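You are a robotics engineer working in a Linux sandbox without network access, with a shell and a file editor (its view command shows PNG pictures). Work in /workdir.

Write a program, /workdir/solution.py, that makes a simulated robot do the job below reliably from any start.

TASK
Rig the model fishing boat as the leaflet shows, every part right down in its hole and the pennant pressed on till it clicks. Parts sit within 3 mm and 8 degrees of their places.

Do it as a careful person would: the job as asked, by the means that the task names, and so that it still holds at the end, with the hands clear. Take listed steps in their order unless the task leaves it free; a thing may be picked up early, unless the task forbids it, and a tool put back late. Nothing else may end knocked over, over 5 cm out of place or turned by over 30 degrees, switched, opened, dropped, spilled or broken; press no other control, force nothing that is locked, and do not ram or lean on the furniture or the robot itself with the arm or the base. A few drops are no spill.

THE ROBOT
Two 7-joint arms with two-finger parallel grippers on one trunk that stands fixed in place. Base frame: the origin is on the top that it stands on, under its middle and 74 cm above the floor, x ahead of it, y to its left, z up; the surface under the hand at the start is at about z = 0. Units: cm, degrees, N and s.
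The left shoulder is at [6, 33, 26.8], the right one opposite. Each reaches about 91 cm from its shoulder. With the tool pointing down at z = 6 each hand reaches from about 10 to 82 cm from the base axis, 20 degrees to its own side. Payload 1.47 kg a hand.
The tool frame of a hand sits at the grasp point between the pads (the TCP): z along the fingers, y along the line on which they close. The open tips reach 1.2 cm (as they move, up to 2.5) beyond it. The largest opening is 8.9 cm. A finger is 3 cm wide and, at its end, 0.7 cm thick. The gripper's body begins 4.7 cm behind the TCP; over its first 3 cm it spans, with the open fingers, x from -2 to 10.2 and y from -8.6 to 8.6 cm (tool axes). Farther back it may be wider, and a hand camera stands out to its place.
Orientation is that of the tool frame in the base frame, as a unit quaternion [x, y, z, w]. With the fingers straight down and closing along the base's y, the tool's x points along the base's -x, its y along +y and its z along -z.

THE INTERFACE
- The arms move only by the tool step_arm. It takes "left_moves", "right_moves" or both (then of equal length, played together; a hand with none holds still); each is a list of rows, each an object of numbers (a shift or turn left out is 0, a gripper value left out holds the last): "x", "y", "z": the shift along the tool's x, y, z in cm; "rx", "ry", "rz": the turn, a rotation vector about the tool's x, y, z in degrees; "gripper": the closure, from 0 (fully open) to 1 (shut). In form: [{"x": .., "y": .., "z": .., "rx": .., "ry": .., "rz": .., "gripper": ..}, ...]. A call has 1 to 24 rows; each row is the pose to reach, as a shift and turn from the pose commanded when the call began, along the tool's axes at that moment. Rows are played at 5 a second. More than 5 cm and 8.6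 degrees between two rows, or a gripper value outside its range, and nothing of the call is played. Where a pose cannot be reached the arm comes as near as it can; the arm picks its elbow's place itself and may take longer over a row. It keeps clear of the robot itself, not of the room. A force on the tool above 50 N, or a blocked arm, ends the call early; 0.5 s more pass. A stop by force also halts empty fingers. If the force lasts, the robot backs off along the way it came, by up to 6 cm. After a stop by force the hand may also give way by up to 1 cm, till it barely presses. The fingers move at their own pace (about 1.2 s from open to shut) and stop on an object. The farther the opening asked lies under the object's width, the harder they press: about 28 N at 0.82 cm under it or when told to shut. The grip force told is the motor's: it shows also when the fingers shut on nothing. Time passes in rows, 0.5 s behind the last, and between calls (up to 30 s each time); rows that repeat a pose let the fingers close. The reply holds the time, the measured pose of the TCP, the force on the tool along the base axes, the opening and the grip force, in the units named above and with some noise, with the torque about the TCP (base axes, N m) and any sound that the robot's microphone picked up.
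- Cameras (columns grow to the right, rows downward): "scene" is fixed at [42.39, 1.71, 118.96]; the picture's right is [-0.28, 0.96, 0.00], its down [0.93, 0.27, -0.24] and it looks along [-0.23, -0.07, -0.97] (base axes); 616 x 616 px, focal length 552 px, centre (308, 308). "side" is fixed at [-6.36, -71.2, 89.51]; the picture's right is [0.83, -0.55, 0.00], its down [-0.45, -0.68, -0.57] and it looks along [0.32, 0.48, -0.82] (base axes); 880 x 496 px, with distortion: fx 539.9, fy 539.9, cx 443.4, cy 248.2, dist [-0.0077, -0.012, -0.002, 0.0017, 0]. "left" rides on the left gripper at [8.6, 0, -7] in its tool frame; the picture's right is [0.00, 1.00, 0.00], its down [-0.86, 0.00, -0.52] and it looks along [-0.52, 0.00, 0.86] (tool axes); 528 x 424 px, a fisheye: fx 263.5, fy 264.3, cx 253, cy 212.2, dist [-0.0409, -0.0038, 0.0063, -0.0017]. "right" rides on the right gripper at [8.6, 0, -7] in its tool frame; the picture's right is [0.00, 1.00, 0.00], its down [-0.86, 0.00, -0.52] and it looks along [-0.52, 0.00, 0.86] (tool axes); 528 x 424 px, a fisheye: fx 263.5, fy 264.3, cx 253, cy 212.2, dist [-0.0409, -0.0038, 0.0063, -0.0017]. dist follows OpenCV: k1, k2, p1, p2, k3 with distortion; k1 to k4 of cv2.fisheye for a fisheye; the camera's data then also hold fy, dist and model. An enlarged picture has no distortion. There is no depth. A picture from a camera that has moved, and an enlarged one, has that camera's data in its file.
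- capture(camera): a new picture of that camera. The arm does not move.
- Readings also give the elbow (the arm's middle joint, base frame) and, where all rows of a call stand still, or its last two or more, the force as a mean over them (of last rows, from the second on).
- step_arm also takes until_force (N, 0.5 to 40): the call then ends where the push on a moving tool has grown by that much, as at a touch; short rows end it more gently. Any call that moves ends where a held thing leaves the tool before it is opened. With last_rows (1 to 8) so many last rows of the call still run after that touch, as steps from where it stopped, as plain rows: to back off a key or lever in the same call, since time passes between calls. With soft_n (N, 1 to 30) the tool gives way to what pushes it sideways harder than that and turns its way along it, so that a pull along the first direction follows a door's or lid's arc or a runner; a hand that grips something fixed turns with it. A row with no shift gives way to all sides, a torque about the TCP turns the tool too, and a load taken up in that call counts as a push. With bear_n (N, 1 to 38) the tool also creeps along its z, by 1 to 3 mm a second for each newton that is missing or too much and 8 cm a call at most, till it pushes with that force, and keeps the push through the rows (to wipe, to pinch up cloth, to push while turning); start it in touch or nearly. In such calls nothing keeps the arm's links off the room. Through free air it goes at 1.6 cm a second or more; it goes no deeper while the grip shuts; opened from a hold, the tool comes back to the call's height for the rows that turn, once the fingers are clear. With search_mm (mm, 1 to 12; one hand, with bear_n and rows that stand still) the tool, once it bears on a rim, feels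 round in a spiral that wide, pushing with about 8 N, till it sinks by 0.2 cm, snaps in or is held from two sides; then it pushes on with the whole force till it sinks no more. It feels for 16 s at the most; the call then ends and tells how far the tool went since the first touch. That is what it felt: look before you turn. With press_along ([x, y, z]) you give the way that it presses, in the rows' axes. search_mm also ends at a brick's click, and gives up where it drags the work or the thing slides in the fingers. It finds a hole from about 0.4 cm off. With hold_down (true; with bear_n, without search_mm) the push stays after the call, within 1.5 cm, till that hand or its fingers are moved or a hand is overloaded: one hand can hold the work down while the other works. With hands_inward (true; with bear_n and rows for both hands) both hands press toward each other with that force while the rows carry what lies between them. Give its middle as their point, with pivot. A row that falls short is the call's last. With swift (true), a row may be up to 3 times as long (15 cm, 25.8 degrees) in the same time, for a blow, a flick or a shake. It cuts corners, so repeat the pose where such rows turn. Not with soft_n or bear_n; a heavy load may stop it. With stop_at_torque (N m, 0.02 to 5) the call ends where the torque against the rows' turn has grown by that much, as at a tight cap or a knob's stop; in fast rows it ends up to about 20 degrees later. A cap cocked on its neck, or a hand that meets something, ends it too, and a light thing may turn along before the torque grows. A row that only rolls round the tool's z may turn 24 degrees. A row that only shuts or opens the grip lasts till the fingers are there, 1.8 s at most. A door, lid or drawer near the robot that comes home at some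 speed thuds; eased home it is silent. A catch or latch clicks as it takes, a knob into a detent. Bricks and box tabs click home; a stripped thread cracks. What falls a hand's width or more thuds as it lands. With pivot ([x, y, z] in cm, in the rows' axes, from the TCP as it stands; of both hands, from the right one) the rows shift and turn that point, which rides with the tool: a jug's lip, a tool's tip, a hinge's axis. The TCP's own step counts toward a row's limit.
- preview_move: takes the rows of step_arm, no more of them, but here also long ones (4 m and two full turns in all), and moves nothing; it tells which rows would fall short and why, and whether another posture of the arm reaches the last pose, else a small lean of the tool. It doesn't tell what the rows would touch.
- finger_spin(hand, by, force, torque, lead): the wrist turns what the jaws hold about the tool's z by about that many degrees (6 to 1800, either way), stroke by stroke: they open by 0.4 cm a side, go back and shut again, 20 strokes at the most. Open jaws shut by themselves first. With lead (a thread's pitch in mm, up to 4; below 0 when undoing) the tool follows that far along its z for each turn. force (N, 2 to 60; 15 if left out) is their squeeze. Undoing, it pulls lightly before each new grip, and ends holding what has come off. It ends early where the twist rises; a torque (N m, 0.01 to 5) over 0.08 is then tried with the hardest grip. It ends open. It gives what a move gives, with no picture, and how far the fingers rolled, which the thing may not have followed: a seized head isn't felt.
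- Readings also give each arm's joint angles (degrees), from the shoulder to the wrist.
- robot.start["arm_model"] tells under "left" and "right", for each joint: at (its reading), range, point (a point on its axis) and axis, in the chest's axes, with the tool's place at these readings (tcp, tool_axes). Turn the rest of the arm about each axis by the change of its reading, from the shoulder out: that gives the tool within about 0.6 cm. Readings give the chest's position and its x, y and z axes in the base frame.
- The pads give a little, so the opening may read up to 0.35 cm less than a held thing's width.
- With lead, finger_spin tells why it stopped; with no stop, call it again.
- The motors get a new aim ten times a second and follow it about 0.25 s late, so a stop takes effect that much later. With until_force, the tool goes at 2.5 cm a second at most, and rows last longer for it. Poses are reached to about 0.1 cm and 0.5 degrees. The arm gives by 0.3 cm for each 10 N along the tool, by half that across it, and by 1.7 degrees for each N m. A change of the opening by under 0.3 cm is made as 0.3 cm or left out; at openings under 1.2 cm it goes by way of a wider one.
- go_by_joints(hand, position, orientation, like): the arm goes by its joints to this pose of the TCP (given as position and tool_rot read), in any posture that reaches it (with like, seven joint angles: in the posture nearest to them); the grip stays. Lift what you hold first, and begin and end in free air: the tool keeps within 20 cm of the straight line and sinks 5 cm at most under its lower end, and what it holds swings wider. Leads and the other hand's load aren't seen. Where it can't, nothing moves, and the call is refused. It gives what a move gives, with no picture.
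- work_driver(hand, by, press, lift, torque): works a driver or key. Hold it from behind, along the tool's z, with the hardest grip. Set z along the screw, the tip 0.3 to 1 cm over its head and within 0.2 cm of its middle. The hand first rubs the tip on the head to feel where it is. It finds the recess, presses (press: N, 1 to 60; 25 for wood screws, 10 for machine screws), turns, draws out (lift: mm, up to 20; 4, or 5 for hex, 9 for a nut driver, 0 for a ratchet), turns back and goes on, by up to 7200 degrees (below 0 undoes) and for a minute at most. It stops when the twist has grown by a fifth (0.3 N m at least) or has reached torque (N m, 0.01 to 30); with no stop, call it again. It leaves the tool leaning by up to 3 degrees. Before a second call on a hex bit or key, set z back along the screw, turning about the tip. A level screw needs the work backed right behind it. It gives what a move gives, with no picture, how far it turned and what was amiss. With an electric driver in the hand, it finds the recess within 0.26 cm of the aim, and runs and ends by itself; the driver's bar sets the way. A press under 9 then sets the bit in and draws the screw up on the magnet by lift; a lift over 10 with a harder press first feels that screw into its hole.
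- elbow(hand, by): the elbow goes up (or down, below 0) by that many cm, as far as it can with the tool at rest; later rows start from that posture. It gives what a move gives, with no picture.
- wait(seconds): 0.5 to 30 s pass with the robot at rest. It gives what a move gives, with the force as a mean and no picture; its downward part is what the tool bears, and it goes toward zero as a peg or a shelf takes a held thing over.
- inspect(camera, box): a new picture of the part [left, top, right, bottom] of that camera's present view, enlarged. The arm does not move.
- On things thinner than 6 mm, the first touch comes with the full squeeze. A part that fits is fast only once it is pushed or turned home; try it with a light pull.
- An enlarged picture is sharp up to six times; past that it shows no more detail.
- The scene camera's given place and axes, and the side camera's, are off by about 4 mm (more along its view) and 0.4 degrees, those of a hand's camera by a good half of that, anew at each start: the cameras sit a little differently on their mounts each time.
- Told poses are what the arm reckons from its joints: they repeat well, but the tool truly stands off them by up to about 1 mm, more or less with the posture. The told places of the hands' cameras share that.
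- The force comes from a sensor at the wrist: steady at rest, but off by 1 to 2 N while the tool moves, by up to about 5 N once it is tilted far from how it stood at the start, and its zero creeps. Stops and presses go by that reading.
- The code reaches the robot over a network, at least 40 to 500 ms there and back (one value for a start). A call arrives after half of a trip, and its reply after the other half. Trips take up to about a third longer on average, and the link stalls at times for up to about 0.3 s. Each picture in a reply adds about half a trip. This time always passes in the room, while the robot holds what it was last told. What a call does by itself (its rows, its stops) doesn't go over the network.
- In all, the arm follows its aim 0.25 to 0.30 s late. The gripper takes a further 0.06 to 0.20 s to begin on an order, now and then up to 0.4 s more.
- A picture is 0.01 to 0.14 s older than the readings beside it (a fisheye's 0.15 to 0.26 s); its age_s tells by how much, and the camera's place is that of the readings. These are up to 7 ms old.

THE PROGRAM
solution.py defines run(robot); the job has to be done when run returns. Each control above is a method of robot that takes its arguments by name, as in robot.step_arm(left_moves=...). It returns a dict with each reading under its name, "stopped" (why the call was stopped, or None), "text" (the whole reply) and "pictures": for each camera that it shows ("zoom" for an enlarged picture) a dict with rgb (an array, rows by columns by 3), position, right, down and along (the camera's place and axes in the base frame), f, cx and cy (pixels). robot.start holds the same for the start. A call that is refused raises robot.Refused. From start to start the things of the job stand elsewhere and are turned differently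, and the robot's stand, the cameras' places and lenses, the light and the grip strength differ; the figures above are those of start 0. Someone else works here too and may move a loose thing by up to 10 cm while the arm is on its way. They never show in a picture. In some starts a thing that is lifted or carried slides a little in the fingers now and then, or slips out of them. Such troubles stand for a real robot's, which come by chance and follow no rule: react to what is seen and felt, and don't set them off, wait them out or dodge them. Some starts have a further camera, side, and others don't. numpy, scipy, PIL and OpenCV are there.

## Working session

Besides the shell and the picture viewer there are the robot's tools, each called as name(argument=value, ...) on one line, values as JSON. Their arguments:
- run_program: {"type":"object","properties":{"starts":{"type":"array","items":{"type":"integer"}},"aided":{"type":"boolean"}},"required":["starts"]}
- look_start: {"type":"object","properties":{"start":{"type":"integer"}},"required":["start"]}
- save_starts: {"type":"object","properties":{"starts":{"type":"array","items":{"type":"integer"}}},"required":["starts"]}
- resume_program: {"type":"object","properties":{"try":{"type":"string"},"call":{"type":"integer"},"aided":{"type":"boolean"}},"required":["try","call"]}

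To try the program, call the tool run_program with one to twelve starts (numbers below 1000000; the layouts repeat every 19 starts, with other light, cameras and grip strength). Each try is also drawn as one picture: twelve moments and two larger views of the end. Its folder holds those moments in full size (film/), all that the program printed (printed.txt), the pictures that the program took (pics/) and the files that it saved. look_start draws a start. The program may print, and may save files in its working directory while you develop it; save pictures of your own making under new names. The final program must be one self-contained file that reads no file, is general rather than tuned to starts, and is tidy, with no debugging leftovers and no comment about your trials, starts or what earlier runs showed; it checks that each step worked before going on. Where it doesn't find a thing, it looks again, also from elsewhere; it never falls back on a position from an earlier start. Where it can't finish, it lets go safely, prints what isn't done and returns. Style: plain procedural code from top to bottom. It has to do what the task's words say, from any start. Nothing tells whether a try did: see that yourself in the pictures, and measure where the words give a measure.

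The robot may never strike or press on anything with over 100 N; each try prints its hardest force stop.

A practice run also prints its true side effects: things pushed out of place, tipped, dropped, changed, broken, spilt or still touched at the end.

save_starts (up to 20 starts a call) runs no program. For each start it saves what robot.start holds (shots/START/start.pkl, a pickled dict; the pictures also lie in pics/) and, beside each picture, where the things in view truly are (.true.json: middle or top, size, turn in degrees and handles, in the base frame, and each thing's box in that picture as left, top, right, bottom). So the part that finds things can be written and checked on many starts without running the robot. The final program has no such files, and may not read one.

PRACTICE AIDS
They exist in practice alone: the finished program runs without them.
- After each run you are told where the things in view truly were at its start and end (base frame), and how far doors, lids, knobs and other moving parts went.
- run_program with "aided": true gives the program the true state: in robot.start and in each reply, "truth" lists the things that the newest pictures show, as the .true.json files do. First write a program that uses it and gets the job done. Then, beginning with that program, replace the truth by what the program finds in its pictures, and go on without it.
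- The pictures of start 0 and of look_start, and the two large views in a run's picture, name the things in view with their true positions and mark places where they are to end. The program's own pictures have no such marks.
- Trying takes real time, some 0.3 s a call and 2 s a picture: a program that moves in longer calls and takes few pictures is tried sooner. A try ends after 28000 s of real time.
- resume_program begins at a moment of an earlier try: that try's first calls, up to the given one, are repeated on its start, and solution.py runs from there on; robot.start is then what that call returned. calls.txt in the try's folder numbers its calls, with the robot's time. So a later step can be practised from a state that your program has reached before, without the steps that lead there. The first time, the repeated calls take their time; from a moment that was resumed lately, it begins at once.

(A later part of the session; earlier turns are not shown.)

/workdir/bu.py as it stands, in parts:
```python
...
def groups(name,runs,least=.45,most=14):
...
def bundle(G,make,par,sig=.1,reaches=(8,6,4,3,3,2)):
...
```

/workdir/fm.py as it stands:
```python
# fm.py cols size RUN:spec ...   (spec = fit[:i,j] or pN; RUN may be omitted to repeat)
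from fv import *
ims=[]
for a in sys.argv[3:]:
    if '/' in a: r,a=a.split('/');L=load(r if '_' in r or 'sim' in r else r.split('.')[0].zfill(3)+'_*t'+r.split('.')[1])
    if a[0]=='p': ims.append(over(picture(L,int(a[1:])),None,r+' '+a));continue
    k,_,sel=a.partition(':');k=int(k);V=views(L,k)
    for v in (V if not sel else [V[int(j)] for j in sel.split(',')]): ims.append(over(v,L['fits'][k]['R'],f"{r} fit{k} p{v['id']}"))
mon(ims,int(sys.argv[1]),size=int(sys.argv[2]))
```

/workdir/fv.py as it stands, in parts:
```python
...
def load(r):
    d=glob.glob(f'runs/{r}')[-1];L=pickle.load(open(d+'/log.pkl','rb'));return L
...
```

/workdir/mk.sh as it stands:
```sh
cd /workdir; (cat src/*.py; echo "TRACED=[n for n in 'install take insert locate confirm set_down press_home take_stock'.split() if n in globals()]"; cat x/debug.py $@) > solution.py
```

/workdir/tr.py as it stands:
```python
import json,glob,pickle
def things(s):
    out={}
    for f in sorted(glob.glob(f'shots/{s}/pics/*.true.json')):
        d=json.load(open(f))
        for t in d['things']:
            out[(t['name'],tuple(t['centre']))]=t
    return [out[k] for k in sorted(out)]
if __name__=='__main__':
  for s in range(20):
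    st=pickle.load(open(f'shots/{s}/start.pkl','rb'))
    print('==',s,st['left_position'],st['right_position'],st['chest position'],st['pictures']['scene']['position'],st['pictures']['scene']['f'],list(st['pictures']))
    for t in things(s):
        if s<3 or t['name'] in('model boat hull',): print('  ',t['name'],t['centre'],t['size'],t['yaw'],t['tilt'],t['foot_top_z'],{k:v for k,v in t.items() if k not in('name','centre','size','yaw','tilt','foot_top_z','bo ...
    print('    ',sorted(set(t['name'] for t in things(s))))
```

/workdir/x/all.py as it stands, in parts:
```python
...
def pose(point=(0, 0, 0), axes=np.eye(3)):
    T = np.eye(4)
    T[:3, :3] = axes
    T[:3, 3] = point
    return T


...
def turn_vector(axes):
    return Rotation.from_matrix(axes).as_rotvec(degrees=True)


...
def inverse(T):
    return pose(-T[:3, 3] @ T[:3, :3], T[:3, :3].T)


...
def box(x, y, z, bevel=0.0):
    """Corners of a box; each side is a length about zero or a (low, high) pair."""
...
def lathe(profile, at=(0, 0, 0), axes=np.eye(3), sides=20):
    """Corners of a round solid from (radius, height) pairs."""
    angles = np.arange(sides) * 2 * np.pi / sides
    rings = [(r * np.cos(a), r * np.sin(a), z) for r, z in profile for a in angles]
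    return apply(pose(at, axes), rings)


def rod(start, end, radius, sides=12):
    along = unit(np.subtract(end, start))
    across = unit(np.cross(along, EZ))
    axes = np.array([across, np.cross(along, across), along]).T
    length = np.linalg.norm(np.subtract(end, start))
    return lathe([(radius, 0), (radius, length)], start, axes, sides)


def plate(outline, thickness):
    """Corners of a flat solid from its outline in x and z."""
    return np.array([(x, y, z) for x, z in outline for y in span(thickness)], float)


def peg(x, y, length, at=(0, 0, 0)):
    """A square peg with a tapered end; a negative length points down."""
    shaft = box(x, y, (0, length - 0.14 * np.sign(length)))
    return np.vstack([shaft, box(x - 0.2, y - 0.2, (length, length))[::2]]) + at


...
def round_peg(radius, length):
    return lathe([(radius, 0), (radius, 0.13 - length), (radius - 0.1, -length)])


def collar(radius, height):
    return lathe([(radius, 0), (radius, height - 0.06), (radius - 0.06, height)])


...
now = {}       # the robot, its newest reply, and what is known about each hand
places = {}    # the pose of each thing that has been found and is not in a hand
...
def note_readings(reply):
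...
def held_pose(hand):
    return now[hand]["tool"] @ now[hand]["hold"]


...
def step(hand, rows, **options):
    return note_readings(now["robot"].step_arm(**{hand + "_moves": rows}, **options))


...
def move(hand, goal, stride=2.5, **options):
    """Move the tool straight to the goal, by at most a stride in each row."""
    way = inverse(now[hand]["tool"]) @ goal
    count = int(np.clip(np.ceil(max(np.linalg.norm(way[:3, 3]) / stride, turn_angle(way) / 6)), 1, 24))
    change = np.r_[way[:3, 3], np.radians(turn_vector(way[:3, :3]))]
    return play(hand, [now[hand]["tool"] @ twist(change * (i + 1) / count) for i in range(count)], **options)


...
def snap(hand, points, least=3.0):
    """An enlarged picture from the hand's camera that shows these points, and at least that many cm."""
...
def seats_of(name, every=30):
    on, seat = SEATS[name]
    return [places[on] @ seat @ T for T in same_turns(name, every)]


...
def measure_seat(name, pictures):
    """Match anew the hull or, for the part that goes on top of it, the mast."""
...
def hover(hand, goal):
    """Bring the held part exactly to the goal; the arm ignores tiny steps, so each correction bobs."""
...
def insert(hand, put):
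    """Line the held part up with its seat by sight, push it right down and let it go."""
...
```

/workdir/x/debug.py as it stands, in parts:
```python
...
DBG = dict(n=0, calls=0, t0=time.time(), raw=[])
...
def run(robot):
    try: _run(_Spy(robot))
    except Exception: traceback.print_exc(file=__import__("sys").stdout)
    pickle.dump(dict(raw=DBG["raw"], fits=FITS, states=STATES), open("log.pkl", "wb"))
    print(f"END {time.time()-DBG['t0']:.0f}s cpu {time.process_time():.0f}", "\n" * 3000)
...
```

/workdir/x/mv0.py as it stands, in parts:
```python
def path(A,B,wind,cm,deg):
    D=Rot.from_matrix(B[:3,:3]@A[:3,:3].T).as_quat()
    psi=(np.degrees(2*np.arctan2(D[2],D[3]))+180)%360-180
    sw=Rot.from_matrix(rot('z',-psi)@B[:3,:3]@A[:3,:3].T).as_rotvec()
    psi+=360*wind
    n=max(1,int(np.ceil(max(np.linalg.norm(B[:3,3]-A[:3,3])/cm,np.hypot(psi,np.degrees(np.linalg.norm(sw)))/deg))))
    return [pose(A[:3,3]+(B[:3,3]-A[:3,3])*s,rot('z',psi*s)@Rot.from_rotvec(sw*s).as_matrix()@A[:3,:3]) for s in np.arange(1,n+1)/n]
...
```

View /workdir/runs/023_start42/film.png

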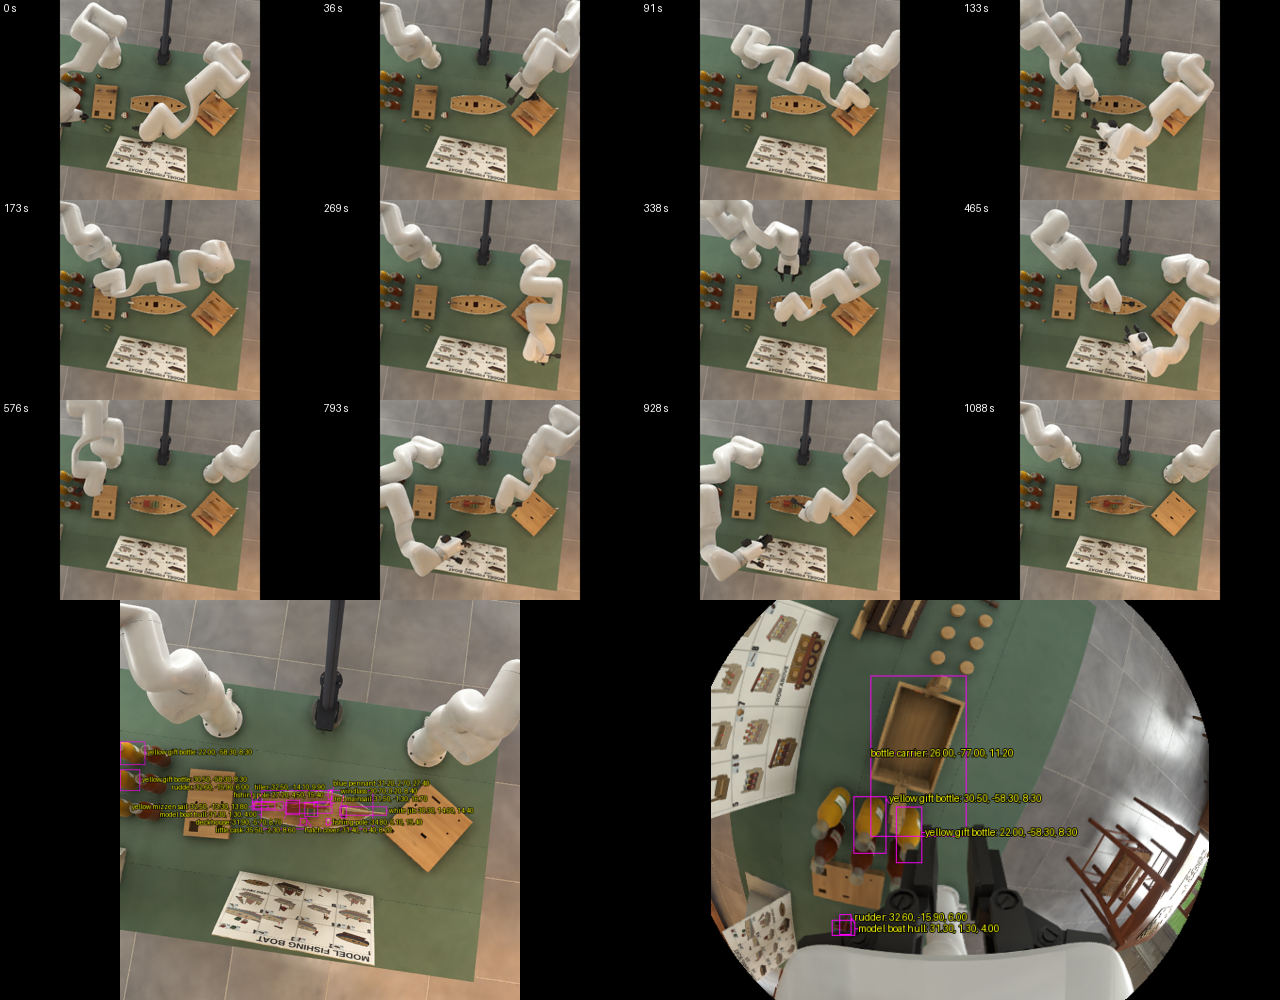

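```bash
cd /workdir && grep -A32 '> take rudder' runs/023_start40/printed.txt | head -42 | cut -c1-150; python3 fm.py 3 520 23.40/4 23.40/5 23.40/2
```

```text
> take rudder [353s]
  #26 t72 step r [24.7, -77.54, 44.63] F[0.2, -0.2, -0.2] w5.17   
  #27 t75 go_b l [24.75, 77.47, 44.64] F[0.1, 0.0, 0.3] w8.87   
  #28 t78 go_b r [56.07, -39.56, 36.12] F[0.1, 0.2, -0.3] w5.17   
  #29 t80 go_b r [47.95, -4.11, 28.63] F[0.1, 0.3, 0.1] w5.17   
  #30 t82 go_b r [19.17, 15.22, 20.91] F[0.2, 0.3, 0.0] w5.17   
  #31 t84 go_b r [19.55, 17.2, 16.0] F[0.1, 0.4, 0.5] w5.17   
  fit0 rudder p[11] sup 0.87 d [-0.01 -0.1  -0.03] r [ 0.1 -0.2 -0.2]
  #33 t87 step r [19.61, 17.18, 9.97] F[-0.1, 0.2, 0.3] w5.17 {'until_force': 6}  
  fit1 rudder p[11, 12] sup 0.88 d [ 0.06 -0.08 -0.17] r [ 0.1  0.1 -0.1]
  #35 t90 step r [19.62, 17.18, 10.01] F[-0.2, -0.2, 0.3] w3.4   
  #36 t95 step r [19.58, 17.22, 20.54] F[-0.2, 0.1, 0.0] w3.4 {'until_force': 20}  
> insert right [397s]
  #37 t97 go_b r [20.71, 15.58, 29.17] F[-0.2, 0.3, 0.1] w3.4   
  #38 t99 go_b r [31.29, -25.65, 22.93] F[0.0, 0.3, 0.0] w3.4   
  fit2 rudder p[13] sup 0.90 d [ 0.07 -0.01  0.05] r [-0.4  0.3  0. ]
  fit3 hull p[14] sup 0.83 d [-0.08  0.01 -0.07] r [ 0. -0. -0.]
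  #41 t105 step r [31.24, -25.72, 13.9] F[-0.2, 0.0, 0.5] w3.4 {'until_force': 6}  
  fit4 hull p[14, 15] sup 0.88 d [ 0.01 -0.01 -0.07] r [ 0. -0. -0.]
  fit5 rudder p[16] sup 0.87 d [ 0.07 -0.    0.02] r [-0.3  0.3  0.1]
  #44 t109 step r [31.21, -25.74, 12.64] F[-0.4, 0.1, 0.1] w3.4 {'until_force': 6}  
  #45 t110 step r [31.27, -25.67, 12.73] F[-0.2, 0.0, 0.0] w3.4 {'until_force': 6}  
  #46 t112 step r [31.32, -25.69, 12.25] F[0.1, -0.3, 0.3] w3.4 {'until_force': 4} stopped in row 8 (right hand): FORCE 
  OFF 4 [-0.01 -0.  ] [-0.05 -0.04  1.31] [ 0.1 -0.3 -0. ]
  #47 t113 step r [31.22, -25.65, 13.89] F[0.0, 0.4, 0.1] w3.4 {'until_force': 6}  
Trouble: no camera can be brought there.
Trouble: no camera can be brought there.
  fit6 hull p[18, 17] sup 0.94 d [ 0.01  0.   -0.02] r [ 0. -0.  0.]
  fit7 rudder p[19] sup 0.84 d [ 0.08 -0.    0.01] r [-0.3  0.3  0.1]
  fit8 rudder p[19] sup 0.85 d [ 0. -0.  0.] r [-0.  0.  0.]
  #51 t118 step r [31.19, -25.74, 12.62] F[0.1, 0.1, 0.1] w3.4 {'until_force': 6}  
  #52 t118 step r [31.27, -25.66, 12.84] F[0.1, 0.0, 0.0] w3.4 {'until_force': 6}  
  #53 t121 step r [31.3, -25.6, 12.31] F[0.1, 0.0, 0.6] w3.4 {'until_force': 4} stopped in row 8 (right hand): FORCE 
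```

View /workdir/v/a.png

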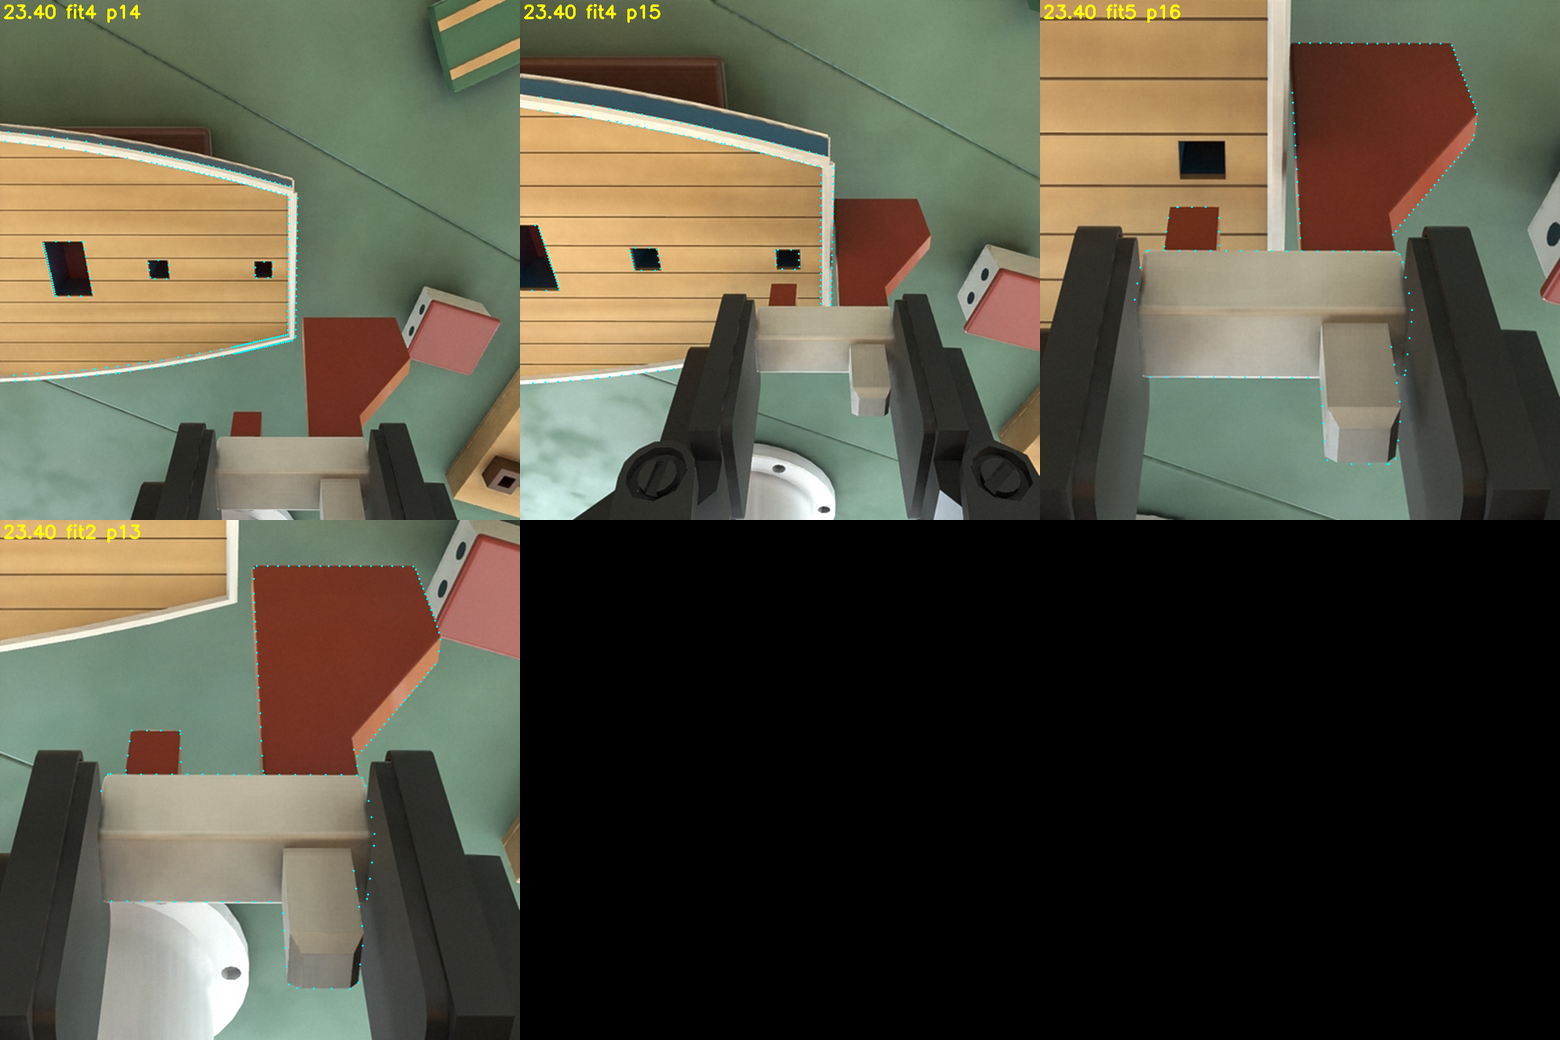

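```bash
cd /workdir && cat > x/res.py <<'EOF'
def restore(robot, run, call):
    L = pickle.load(open(f"/workdir/runs/{run}/log.pkl", "rb"))
    P, N = pickle.loads(L["states"][max(c for c in L["states"] if c <= call)])
    places.update(P); now.update(N, robot=robot)
    robot.start = dict(pickle.load(open(f"/workdir/shots/{int(run.split('start')[1]) % 19}/start.pkl", "rb")), **{k: v for k, v in robot.start.items() if k != "pictures"})
    note_readings(robot.start); DBG["calls"] = call
    return L
EOF
cat > x/exp6.py <<'EOF'
def _run(robot):
    L = restore(robot, "023_start40", 45); hand = "right"; arm = now[hand]
    places["hull"] = L["fits"][4]["R"]; arm["hold"] = inverse(L["raw"][16]["tool"]) @ L["fits"][5]["R"]
    def show(tag):
        S = seats_of("rudder")[0]; o = inverse(S) @ held_pose(hand)
        print("@", tag, o[:3, 3], "F", (arm["force"] @ S[:3, :3]).round(1), turn_vector(o[:3, :3]).round(1))
    for off in ((0, -0.06), (-0.15, 0), (0, 0.1), (0.08, 0), (-.05, .02)):
        S = seats_of("rudder")[0]
        move(hand, S @ pose((0, 0, 2.9)) @ inverse(arm["hold"]), 0.5)
        H = places["hull"]; measure_seat("rudder", [snap(hand, S[:3, 3], 16)]); print("@ hull", (inverse(S) @ seats_of("rudder")[0])[:3, 3])
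        S = seats_of("rudder")[0]
        hover(hand, S @ pose((*off, 1.65))); show("hover")
        for k in range(9):
            step(hand, [dict(z=0.12)] * 3); show(k)
            if arm["force"][2] > 11: break
        step(hand, [dict(z=-0.5), dict(z=-1.2)])
EOF
sh mk.sh x/res.py x/exp6.py
```

```text
(no output)
```

resume_program(try="023_start40", call=45)

```text
start 40: the program ran to its end; ended at 192 s after 71 calls; force stops 0; side effects: boat rudder is still touched; picture: runs/024_start40/film.png
truly, at the start (base frame, cm): model boat hull middle [23.7, -11.2, 4.0], turned 117.0 degrees; red mainsail middle [35.8, 22.7, 11.1], turned -87.0 degrees; white jib middle [30.2, 23.0, 8.8], turned -87.0 degrees; yellow mizzen sail middle [24.9, 19.6, 8.2], turned -87.0 degrees; fishing pole middle [18.9, 28.6, 9.8], turned -87.0 degrees; fishing pole middle [24.4, 28.9, 9.8], turned -87.0 degrees; deckhouse middle [30.3, -36.2, 1.9], turned -170.0 degrees; hatch cover middle [42.9, -29.3, 1.2], turned -129.0 degrees; windlass middle [28.8, -58.5, 1.6], turned -75.0 degrees; little cask middle [46.9, -53.0, 1.8], turned -158.0 degrees; rudder middle [19.5, 18.0, 5.1], turned -87.0 degrees; tiller middle [23.7, -47.5, 3.1], turned -83.0 degrees; blue pennant middle [24.5, -54.5, 3.4], turned -83.0 degrees; leaflet middle [63.1, -11.8, 13.3], turned -90.0 degrees; brown gift bottle middle [39.0, -64.5, 8.3], turned -76.0 degrees; fittings rack middle [31.1, -50.1, 1.7], turned -83.0 degrees
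truly, at the end (base frame, cm): model boat hull middle [23.6, -11.2, 4.0], turned 117.0 degrees; red mainsail middle [35.8, 22.7, 11.1], turned -87.0 degrees; white jib middle [30.2, 23.0, 8.8], turned -87.0 degrees; yellow mizzen sail middle [24.9, 19.6, 8.2], turned -87.0 degrees; fishing pole middle [18.9, 28.6, 9.8], turned -87.0 degrees; fishing pole middle [24.4, 28.9, 9.8], turned -87.0 degrees; deckhouse middle [30.3, -36.2, 1.9], turned -170.0 degrees; hatch cover middle [42.9, -29.3, 1.2], turned -129.0 degrees; windlass middle [28.8, -58.5, 1.6], turned -75.0 degrees; little cask middle [46.9, -53.0, 1.8], turned -158.0 degrees; rudder middle [31.4, -26.6, 7.8], turned 117.0 degrees; tiller middle [23.7, -47.5, 3.1], turned -83.0 degrees; blue pennant middle [24.5, -54.5, 3.4], turned -83.0 degrees; fittings rack middle [31.1, -50.1, 1.7], turned -83.0 degrees; leaflet middle [63.1, -11.8, 13.3], turned -90.0 degrees; brown gift bottle middle [30.5, -64.5, 8.3], turned -88.0 degrees
```

```bash
cd /workdir && grep '^@\|Error\|File' runs/024*/printed.txt | tr -s ' '
```

```text
@ hull [-0.01 -0.01 0.02]
@ hover [0.02 0.02 1.7 ] F [ 0. -0.1 -0. ] [-0.1 0.2 -0. ]
@ 0 [-0.01 0. 1.49] F [0.1 0. 0.2] [-0.1 0.2 -0. ]
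@ 1 [ 0.01 -0.01 1.39] F [0.1 0. 0.3] [-0.1 0.2 -0. ]
@ 2 [-0.01 -0.04 1.34] F [-0.7 -0.2 1.4] [-0.1 0.2 -0. ]
@ 3 [-0.04 -0.03 1.3 ] F [-0.4 0.5 3.1] [-0.1 0.2 -0. ]
@ 4 [-0.05 0.03 0.97] F [-1.9 0.4 0.6] [ 0.2 -0.1 0.3]
@ 5 [0. 0.03 0.98] F [-2.1 -0.6 -0.2] [ 0.1 -0.1 0.3]
@ 6 [0.01 0.03 0.86] F [-0.2 0. 0.1] [ 0. -0.2 0.3]
@ 7 [-0.02 0.04 0.73] F [ 0.1 -0. 0.2] [ 0. -0.2 0.3]
@ 8 [-0.01 0.05 0.51] F [ 0.1 -0. 0.1] [ 0. -0.2 0.3]
@ hull [ 0.05 0.03 -0.01]
@ hover [-0.15 0.05 1.68] F [-0.1 0. 0.1] [0.2 0.5 0. ]
@ 0 [-0.12 0.04 1.57] F [0.1 0. 0.1] [0.2 0.5 0. ]
@ 1 [-0.21 -0.01 1.48] F [ 0.3 -0. 0.1] [0.2 0.5 0. ]
@ 2 [-0.22 -0.04 1.45] F [-0.1 -0.5 2.3] [0.1 0.4 0. ]
@ 3 [-0.21 -0.03 1.45] F [-0.7 -1. 4.5] [-0.1 0.6 0. ]
@ 4 [-0.2 -0.04 1.45] F [-2.1 1.6 7.6] [0.1 0.6 0. ]
@ 5 [-0.11 0.03 1.01] F [3.3 0.7 1.1] [0.3 0.3 0. ]
@ 6 [-0.13 0. 0.91] F [3.2 0. 1.2] [0.2 0.3 0. ]
@ 7 [-0.13 0.05 0.83] F [ 2.3 -1.4 1.1] [0.1 0.4 0. ]
@ 8 [-0.12 0.04 0.57] F [ 0.4 -0.8 -0. ] [0.1 0.5 0. ]
@ hull [-0.08 0.05 -0. ]
@ hover [-0.01 0.16 1.73] F [ 0.1 -0. -0. ] [-0.1 -0.1 0.1]
@ 0 [-0.01 0.17 1.64] F [ 0.1 0.2 -0.1] [-0.1 -0.1 0.1]
@ 1 [-0.02 0.17 1.54] F [0. 0.1 0. ] [-0.1 -0.1 0.1]
@ 2 [-0.02 0.09 1.35] F [-0. -1.1 0.8] [-0.1 -0.1 0.1]
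@ 3 [-0.02 0.05 1.32] F [-0.1 -1.1 1.9] [-0.1 -0.3 0.1]
@ 4 [-0.05 0.17 1.1 ] F [ 0.3 -1.4 0.2] [-0.1 -0.3 0.1]
@ 5 [-0.07 0.17 0.98] F [ 0.1 -0.4 -0. ] [-0.1 -0.1 0.1]
@ 6 [-0.06 0.18 0.87] F [ 0.3 -0.5 0.1] [-0.1 -0.1 0.1]
@ 7 [-0.09 0.16 0.75] F [-0.1 -0.3 -0. ] [-0.1 -0.1 0.1]
@ 8 [-0.08 0.16 0.65] F [ 0.4 -0.1 -0.1] [-0.1 -0.1 0.1]
@ hull [-0.01 0.15 0.03]
@ hover [ 0.1 -0.05 1.69] F [-0. 0.1 0. ] [-0.2 0.2 0.1]
@ 0 [ 0.12 -0.05 1.58] F [ 0. -0.1 0.1] [-0.2 0.2 0.1]
@ 1 [ 0.12 -0.05 1.48] F [-0.1 0.3 0.2] [-0.2 0.2 0.1]
@ 2 [ 0.1 -0.09 1.43] F [-0.1 -0.4 1.2] [-0.3 0.3 0.1]
@ 3 [ 0.1 -0.09 1.44] F [-0.3 1.7 5.6] [-0.1 0.1 0.1]
@ 4 [ 0.09 -0.1 1.43] F [0.2 2.9 8.1] [-0.1 0.1 0.1]
@ 5 [ 0.07 -0.13 1.39] F [1.8 1.6 9.3] [ 0.1 -0.1 -0.3]
@ 6 [ 0.04 -0.13 1.35] F [ 1.4 3. 11.1] [ 0.2 -0.1 -0.3]
@ hull [-0. 0. -0.03]
@ hover [-0.09 0.05 1.61] F [ 0.1 -0.2 -0.1] [-0.1 0.1 0.1]
@ 0 [-0.1 0.05 1.5 ] F [ 0.3 -0. -0. ] [-0.1 0.1 0.1]
@ 1 [-0.08 0.05 1.39] F [ 0.2 -0. 0. ] [-0.1 0.1 0.1]
@ 2 [-0.08 0.06 1.29] F [ 0.1 -0.2 -0. ] [-0.1 0.1 0.1]
@ 3 [-0.09 0.04 1.2 ] F [-0.2 -0.4 -0.1] [-0.1 0.1 0.1]
@ 4 [-0.07 0.03 0.98] F [-0. -0.3 0.2] [-0.1 0.1 0.1]
@ 5 [-0.11 0.05 0.86] F [ 0.1 -0.3 0.1] [-0.1 0.1 0.1]
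@ 6 [-0.1 0.05 0.75] F [-0. -0.3 -0.1] [-0.1 0.1 0.1]
@ 7 [-0.1 0.05 0.63] F [ 0.1 -0.4 0.1] [-0.1 0.1 0.1]
@ 8 [-0.1 0.05 0.53] F [ 0. -0.1 -0. ] [-0.1 0.1 0.1]
```

```bash
cd /workdir; cat bu.py; sed -n 1,30p x/b1.py; grep -A28 '> take jib' runs/023_start49/printed.txt | grep fit
```

```text
# bundle adjustment of model dimensions over logged fits
from fv import *
def groups(name,runs,least=.45,most=14):
    G=[]
    for r in runs:
        for d in sorted(glob.glob(f'runs/{r}')):
            if not os.path.exists(d+'/log.pkl'):continue
            L=pickle.load(open(d+'/log.pkl','rb'));seen=[]
            for k in reversed(range(len(L['fits']))):
                F=L['fits'][k];ids={i for i,_ in F['views']}
                if kind(F['name'])==name and F['s']>least and not any(ids<=s for s in seen):
                    seen.append(ids);G.append(dict(L=dict(raw={i:L['raw'][i] for i in ids},fits={k:F}),k=k,T=F['R'],tag=d[5:8]+d[13:]+f' {k}',rest=F['play'][3]<.005))
    G=[G[i] for i in np.unique(np.linspace(0,len(G)-1,most).astype(int))]
    for g in G:g['views']=views(g['L'],g['k'])
    return G
def bundle(G,make,par,sig=.1,reaches=(8,6,4,3,3,2)):
    keys=list(par);p0=np.array([par[k] for k in keys],float);p=p0.copy();n=len(p)
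    C=lambda p:np.vstack([c for _,c in make(**dict(zip(keys,p)))])
    for g in G:g['T0']=g['T'];g['c']=np.zeros(6)
    for reach in reaches:
        body=shape(*make(**dict(zip(keys,p))));dC=np.array([(C(p+1e-4*e)-C(p))/1e-4 for e in np.eye(n)]);E=body['corners'][body['ends']];D=E[:,1]-E[:,0]
        J=[];r=[];w=[];prior=[np.full(n,sig)]
        for gi,g in enumerate(G):
            T=g['T'];prior.append([.5,.5,g.get('tight',.5)]+([.005,.005,.1] if g['rest'] else [.1,.1,.1]))
            for v in g['views']:
                v['body']=body;pts,nor,_=outline(v,T)
                if len(pts)<10:continue
                t=(((pts[:,None]-E[:,0])*D).sum(2)/((D*D).sum(1)+1e-12)).clip(0,1);e=np.linalg.norm(E[:,0]+t[...,None]*D-pts[:,None],axis=2).argmin(1);t=t[np.arange(len(e)),e][:,None]
                dP=dC[:,body['ends'][e,0]]*(1-t)+dC[:,body['ends'][e,1]]*t
                W=apply(T,pts);off,clear=nearest_edges(v,project(v,W),nor,reach);seen=apply(inverse(v['camera']),W)
                pull=(np.column_stack([nor,-(nor*seen[:,:2]).sum(1)/seen[:,2]])*(v['f']/seen[:,2:]))@v['camera'][:3,:3].T
                j=np.zeros((len(pts),n+6*len(G)));j[:,:n]=np.einsum('knj,nj->nk',dP,pull@T[:3,:3]);j[:,n+6*gi:n+6*gi+6]=np.hstack([pull,np.cross(W-T[:3,3],pull)])
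                J.append(j);r.append(off);w.append(clear)
        J=np.vstack(J);r=np.concatenate(r);w=np.concatenate(w);P=1/np.concatenate(prior)**2;x0=np.concatenate([p-p0]+[g['c'] for g in G]);x=0*x0
        for _ in range(6):
            m=r-J@x;W=w/(1+(m/max(reach/3,.8))**2)/4;x=np.linalg.solve(J.T*W@J+np.diag(P),J.T*W@r-P*x0)
        p=p+x[:n]
        for gi,g in enumerate(G):c=x[n+6*gi:n+6*gi+6];g['c']+=c;g['T']=pose(g['T'][:3,3]+c[:3],twist(c)[:3,:3]@g['T'][:3,:3])
    print(len(G),'groups; within 1px',np.mean(w*(abs(m)<1)).round(2),'clear',w.mean().round(2),{k:round(float(v),3) for k,v in zip(keys,p)})
    return dict(zip(keys,p))
def show(G,k=3):return [over(g['views'][-1],g['T'],g['tag']) for g in G[::max(1,len(G)//k)][:k]]
def peg1(x,y,length,c=.1,at=(0,0,0)):
    return np.vstack([box(x,y,(0,length-c*np.sign(length))),box(x-.2,y-.2,(length,length))[::2]])+at
import sys;sys.path.insert(0,'.')
from bu import *
R=['013*'];ims=[]
G=groups('hatch',R);bundle(G,lambda h,b,x0,x1,sy,sz,s0,X,pl:(("green", box(X, 4, (0, h), b)), ("green", peg1(2.8, 3.2, -pl)),*[("wood", box(x, sy, (s0, sz))) for x in ((x0, x1), (-x1, -x0))]),dict(h=1.38,b=.07,x0=.85,x1=1.25,sy=4.05,sz=1.43,s0=1.33,X=3.6,pl=1));ims+=show(G,2)
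G=groups('windlass',R);bundle(G,lambda h,b,cx,y0,y1,ch,cb,r0,r1,dz,pl,X,py,ry:(("black", box(X, 3.6, (0, h), b)), ("black", peg1(0.7, py, -pl)),*[("black", box(cx, y, (0.2, ch), cb)) for y in ((y0, y1), (-y1, -y0))],*[("yellow", lathe([(r0, 0), (r1, s*ry),(r1, s*y0)], (0, 0, dz), turn(EX, 90), 16)) for s in (1, -1)]),dict(h=.4,b=.04,cx=1.2,y0=1.12,y1=1.5,ch=1.95,cb=.08,r0=.45,r1=.55,dz=1.2,pl=1.2,X=1.4,py=2,ry=1.));ims+=show(G,3)
G=groups('cask',R);bundle(G,lambda r0,r1,r2,H,pl,rb,z0,z1,hb:(("brown", lathe([(r0, 0), (r1, H/4), (r2, H/2), (r1, H*.75), (r0, H)])),("brown", lathe([(.4, 0), (.4, .1-pl), (.3, -pl)])),*[("black", lathe([(rb, z - hb), (rb, z + hb)])) for z in (z0, z1)]),dict(r0=.78,r1=.89,r2=.93,H=2.4,pl=1.2,rb=.945,z0=.55,z1=1.85,hb=.09));ims+=show(G,3)
G=groups('tiller',R);bundle(G,lambda H,o,L,w,z0,z1,b,X:(*[("dark", box(2*X, side, (0, H))) for side in ((o, 0.9), (-0.9, -o))],*[("dark", box(side, 1.8, (0, H))) for side in ((o, X), (-X, -o))],("black", box(2*o, 2*o, (H-.02, H+.004))), ("dark", box((0.5, L), w, (z0, z1), b))),dict(H=1.3,o=.41,L=5,w=.6,z0=0,z1=1.1,b=.13,X=.9));ims+=show(G,1)
G=groups('deckhouse',R);bundle(G,lambda Y,z0,z1,b,x,y,c,pl,px,pz,pr:(("red", box(3.6, Y, (z0, z1), b)), ("white", box(x, y, (0, 2.3), c)),("white", peg1(1.6, 2.4, -pl)),*[("black", rod((s*px, -y/2-.02, pz), (s*px, y/2+.02, pz), pr)) for s in (-1, 1)]),dict(Y=4,z0=2.2,z1=2.6,b=.09,x=3.2,y=3.6,c=.05,pl=1.2,px=.7,pz=1.3,pr=.3));ims+=show(G,1)
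G=groups('rudder',R+['011*','012*'],most=24);bundle(G,lambda w,h,b,px,pt,pl,f,a,t,lo,k1,k2,A,pw:(("white", box((-2.8, 0.6), w, (0, h), b)), ("white", peg1(pw, pw, pt-1,.2, (px, 0, 1))),("red", peg1(0.7, 0.7, -pl)), ("red", box((a, f), t, (lo, 0.1))),("red", plate([(a, k1), (A, k2), (A, lo), (f, lo), (f, k1)], t))),dict(w=1.2,h=1.2,b=.07,px=-2.1,pt=2.7,pl=1.4,f=-1.5,a=-2.8,t=.58,lo=-6.6,k1=-1.2,k2=-4,A=-4.57,pw=.8));ims+=show(G,2)
mon(ims,4,size=400)
  fit125 jib p[124] sup 0.72 d [0.24 0.12 0.05] r [-2.1 -0.3  0.1]
  fit126 jib p[124, 125] sup 0.73 d [ 0.32  0.22 -0.02] r [ 0.4 -0.4 -0.6]
  fit127 jib p[126, 127] sup 0.77 d [ 0.18 -0.   -0.33] r [-0.1  0.3 -0.2]
  fit128 jib p[126, 127] sup 0.78 d [ 0.01 -0.   -0.22] r [-0.   0.4  0. ]
  fit129 hull p[128] sup 0.93 d [ 0.06 -0.06  0.14] r [0. 0. 0.]
  fit130 hull p[128, 129] sup 0.94 d [ 0.01 -0.02  0.16] r [0. 0. 0.]
  fit131 hull p[132] sup 0.92 d [-0.09 -0.1  -0.28] r [ 0.1  0.1 -0.2]
  fit132 jib p[130, 131, 132] sup 0.79 d [ 0.16 -0.   -0.13] r [ 0.   0.3 -0.1]
  fit133 jib p[130, 131, 132] sup 0.79 d [ 0.  0. -0.] r [-0. -0. -0.]
```

```bash
cd /workdir && python3 fm.py 3 560 23.49/132 23.49/126 23.49/131
```

```text
(no output)
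```

View /workdir/v/a.png

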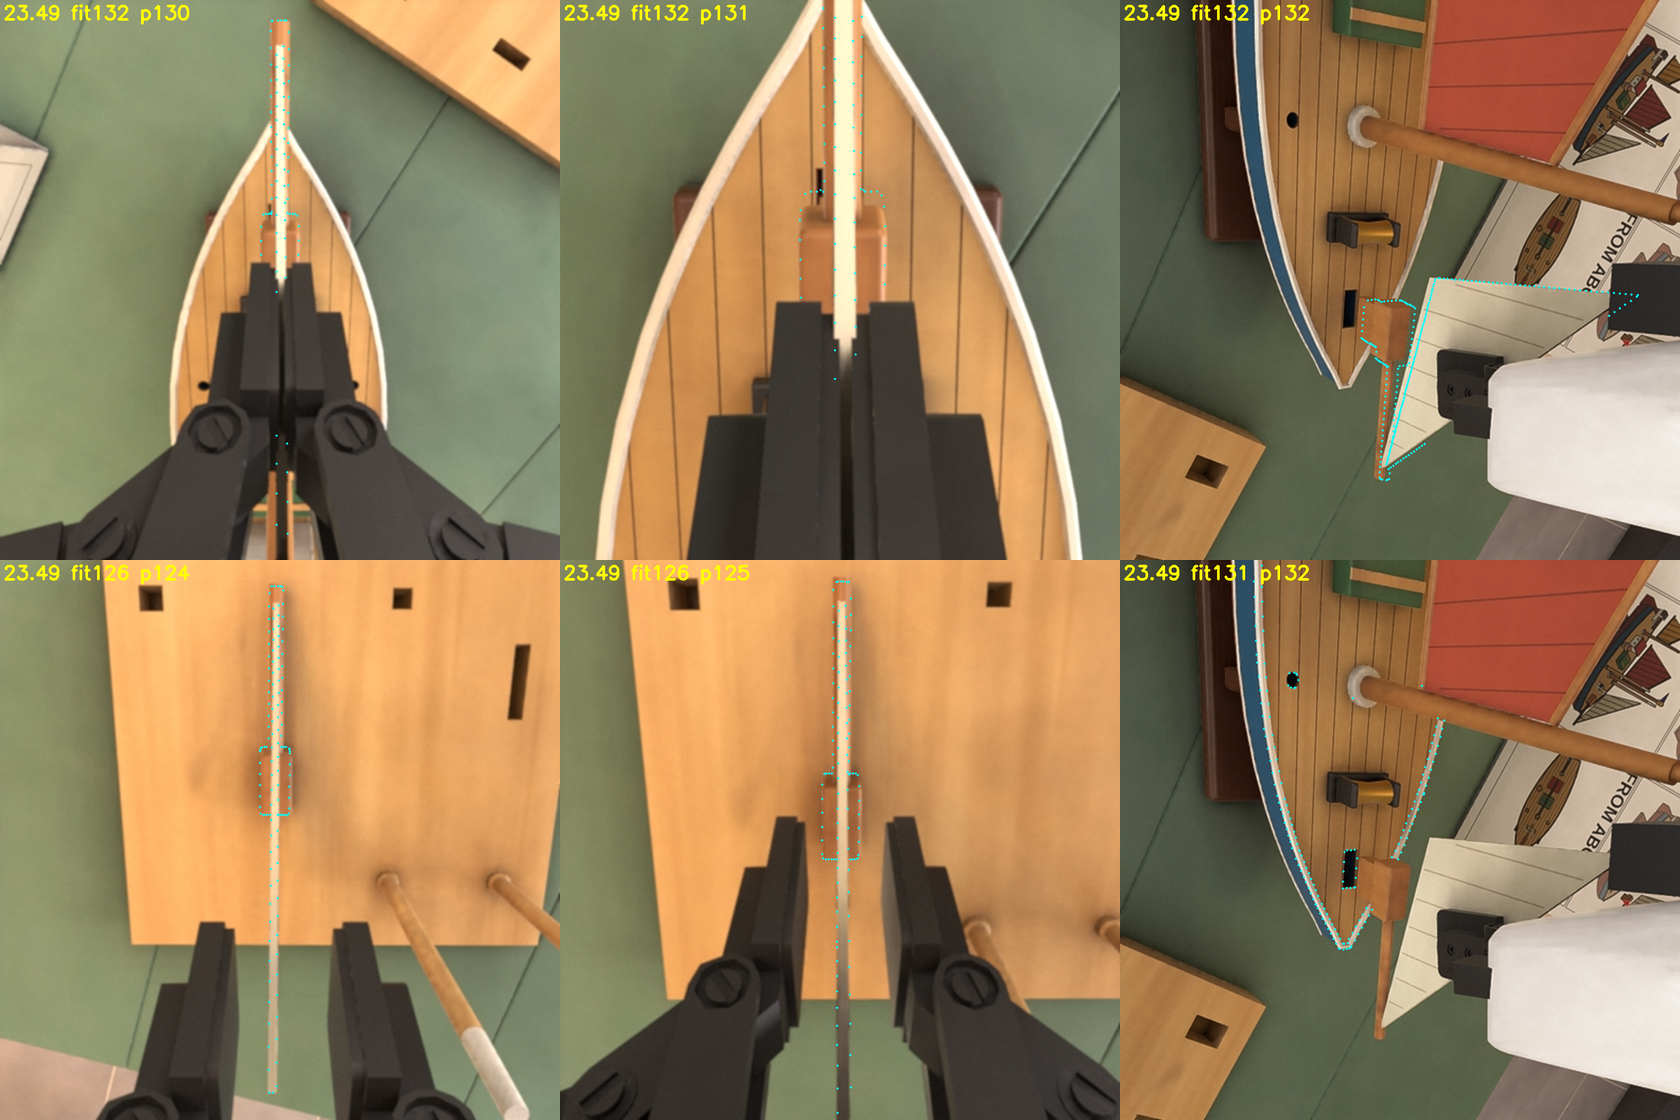

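```bash
cd /workdir && cat > x/b3.py <<'EOF'
import sys;sys.path.insert(0,'.')
from bu import *
R=['023*'];ims=[]
if sys.argv[1]=='a':
  G=groups('jib',R,.6,50)
  for g in G:g['rest']=False
  bundle(G,lambda X,Y,H,b,pl,z0,x1,z1,r0,r1,ax,az,bx,bz,cx,cz,t:(("brown", box(X,Y,(0,H),b)),("brown", peg(2,.8,-pl)),("brown", np.vstack([rod((0,0,z0),(x1,0,z1),r0)[:12],rod((0,0,z0),(x1,0,z1),r1)[12:]])),("white", plate([(ax,az),(bx,bz),(cx,cz)],t))),
   dict(X=3,Y=1.34,H=1.3,b=.08,pl=1.8,z0=.68,x1=8.4,z1=1.05,r0=.3,r1=.27,ax=-3.36,az=3.32,bx=-6.0,bz=14.42,cx=7.82,cz=1.15,t=.2),.3,(12,10,8,6,4,3,3,2));ims+=show(G,6)
  G=groups('pole',R,.6,50)
  bundle(G,lambda cr,ch,r0,r1,z1,r2,z2,pl,pr:(("wood", collar(cr,ch)), ("wood", lathe([(r0, 0.1), (r1, z1)])),("white", lathe([(r1,z1), (r2, z2)])), ("wood", round_peg(pr, pl))),dict(cr=.545,ch=.45,r0=.405,r1=.345,z1=13.5,r2=.28,z2=16.5,pl=1.8,pr=.3),.2)
  G=groups('cask',R,.6,40);bundle(G,lambda r0,r1,r2,H,pl,rb,z0,z1,hb:(("brown", lathe([(r0, 0), (r1, H/4), (r2, H/2), (r1, H*.75), (r0, H)])),("brown", round_peg(.4,pl)),*[("black", lathe([(rb, z - hb), (rb, z + hb)])) for z in (z0, z1)]),dict(r0=.79,r1=.88,r2=.905,H=2.3,pl=1.25,rb=.925,z0=.5,z1=1.78,hb=.09));ims+=show(G,2)
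  mon(ims,4,size=420)
else:
  def rig(col,tack,cx,cz,throat,px,pz,boom,spar,sp2,t2,th2):
    return (("brown", rod((0, 0, tack), (boom, 0, cz), spar)),("brown", rod((0, 0, throat), (px, 0, pz), sp2)),(col, plate([(0, tack), (cx,t2), (px,th2), (0, throat)], 0.2)))
  G=groups('mizzen',R,.6,40)
  bundle(G,lambda cr,ch,r0,r1,z1,pl,**k:(("white", collar(cr,ch)), ("brown", lathe([(r0, 0.1), (r1,z1)])),("brown", peg(0.8, 0.8, -pl)),*rig("yellow",**k)),dict(cr=.75,ch=.5,r0=.395,r1=.315,z1=13.5,pl=1.8,tack=4.4,cx=-7.5,cz=4.8,throat=9,px=-4.6,pz=12.2,boom=-7.8,spar=.2,sp2=.165,t2=4.8,th2=12.2),.2)
  G=groups('mainsail',R,.6,60)
  bundle(G,lambda cr,ch,r0,r1,z1,pl,z2,r2,**k:(("white", collar(cr,ch)), ("brown", lathe([(r0, 0.1), (r1,z1)])),("brown", peg(1,1, -pl)),("brown", lathe([(r2, 18), (r2, z2-.2), (r2-.1, z2)])),*rig("red",**k)),dict(cr=.85,ch=.5,r0=.495,r1=.4,z1=18.3,pl=1.8,z2=19.5,r2=.25,tack=4.6,cx=-12.2,cz=5,throat=12.3,px=-7.55,pz=16.6,boom=-12.5,spar=.24,sp2=.205,t2=5,th2=16.6),.2)
  G=groups('pennant',R,.6,30)
  bundle(G,lambda r,h,r2,H,fx,fz,z0,z1,t:(("yellow", lathe([(r, 0), (r,h), (r2,H)])),("blue", plate([(fx,fz), (-0.5,z0), (-0.5,z1)], t))),dict(r=.645,h=1.58,r2=.3,H=1.9,fx=-3.6,fz=1,z0=.28,z1=1.72,t=.16))
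EOF
(python3 x/b3.py b > v/o1.txt 2>&1 &  python3 x/b3.py a; wait; cat v/o1.txt); python3 -c "
from tr import things
for t in things(4): print(t['name'],t['size'])" | sort -u
```

```text
50 groups; within 1px 0.8 clear 0.87 {'X': 2.729, 'Y': 1.386, 'H': 1.35, 'b': 0.075, 'pl': 1.798, 'z0': 0.724, 'x1': 8.355, 'z1': 1.064, 'r0': 0.288, 'r1': 0.302, 'ax': -3.388, 'az': 3.366, 'bx': -5.967, 'bz': 14.425, 'cx': 7.791, 'cz': 1.166, 't': 0.226}
50 groups; within 1px 0.66 clear 0.79 {'cr': 0.541, 'ch': 0.435, 'r0': 0.403, 'r1': 0.346, 'z1': 13.417, 'r2': 0.282, 'z2': 16.393, 'pl': 1.756, 'pr': 0.301}
40 groups; within 1px 0.67 clear 0.84 {'r0': 0.79, 'r1': 0.91, 'r2': 0.926, 'H': 2.286, 'pl': 1.305, 'rb': 0.924, 'z0': 0.422, 'z1': 1.715, 'hb': 0.125}
blue pennant [4.2, 1.3, 1.9]
brown gift bottle [5.2, 5.2, 16.5]
deckhouse [3.6, 4.0, 3.8]
fishing pole [1.1, 1.1, 18.3]
hatch cover [3.6, 4.0, 2.4]
leaflet [42.0, 19.3, 26.5]
little cask [1.9, 1.9, 3.6]
model boat hull [33.0, 11.0, 8.0]
red mainsail [13.4, 1.7, 21.3]
rudder [5.2, 1.2, 9.3]
tiller [5.9, 1.8, 1.3]
white jib [14.4, 1.4, 16.3]
windlass [1.4, 3.6, 3.1]
yellow gift bottle [5.2, 5.2, 16.5]
yellow mizzen sail [8.6, 1.5, 15.3]
```

```bash
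cd /workdir && cat v/o1.txt | tail -5; free -m | head -2
```

```text
               total        used        free      shared  buff/cache   available
Mem:            3984         346        3344          13         515        3638
```

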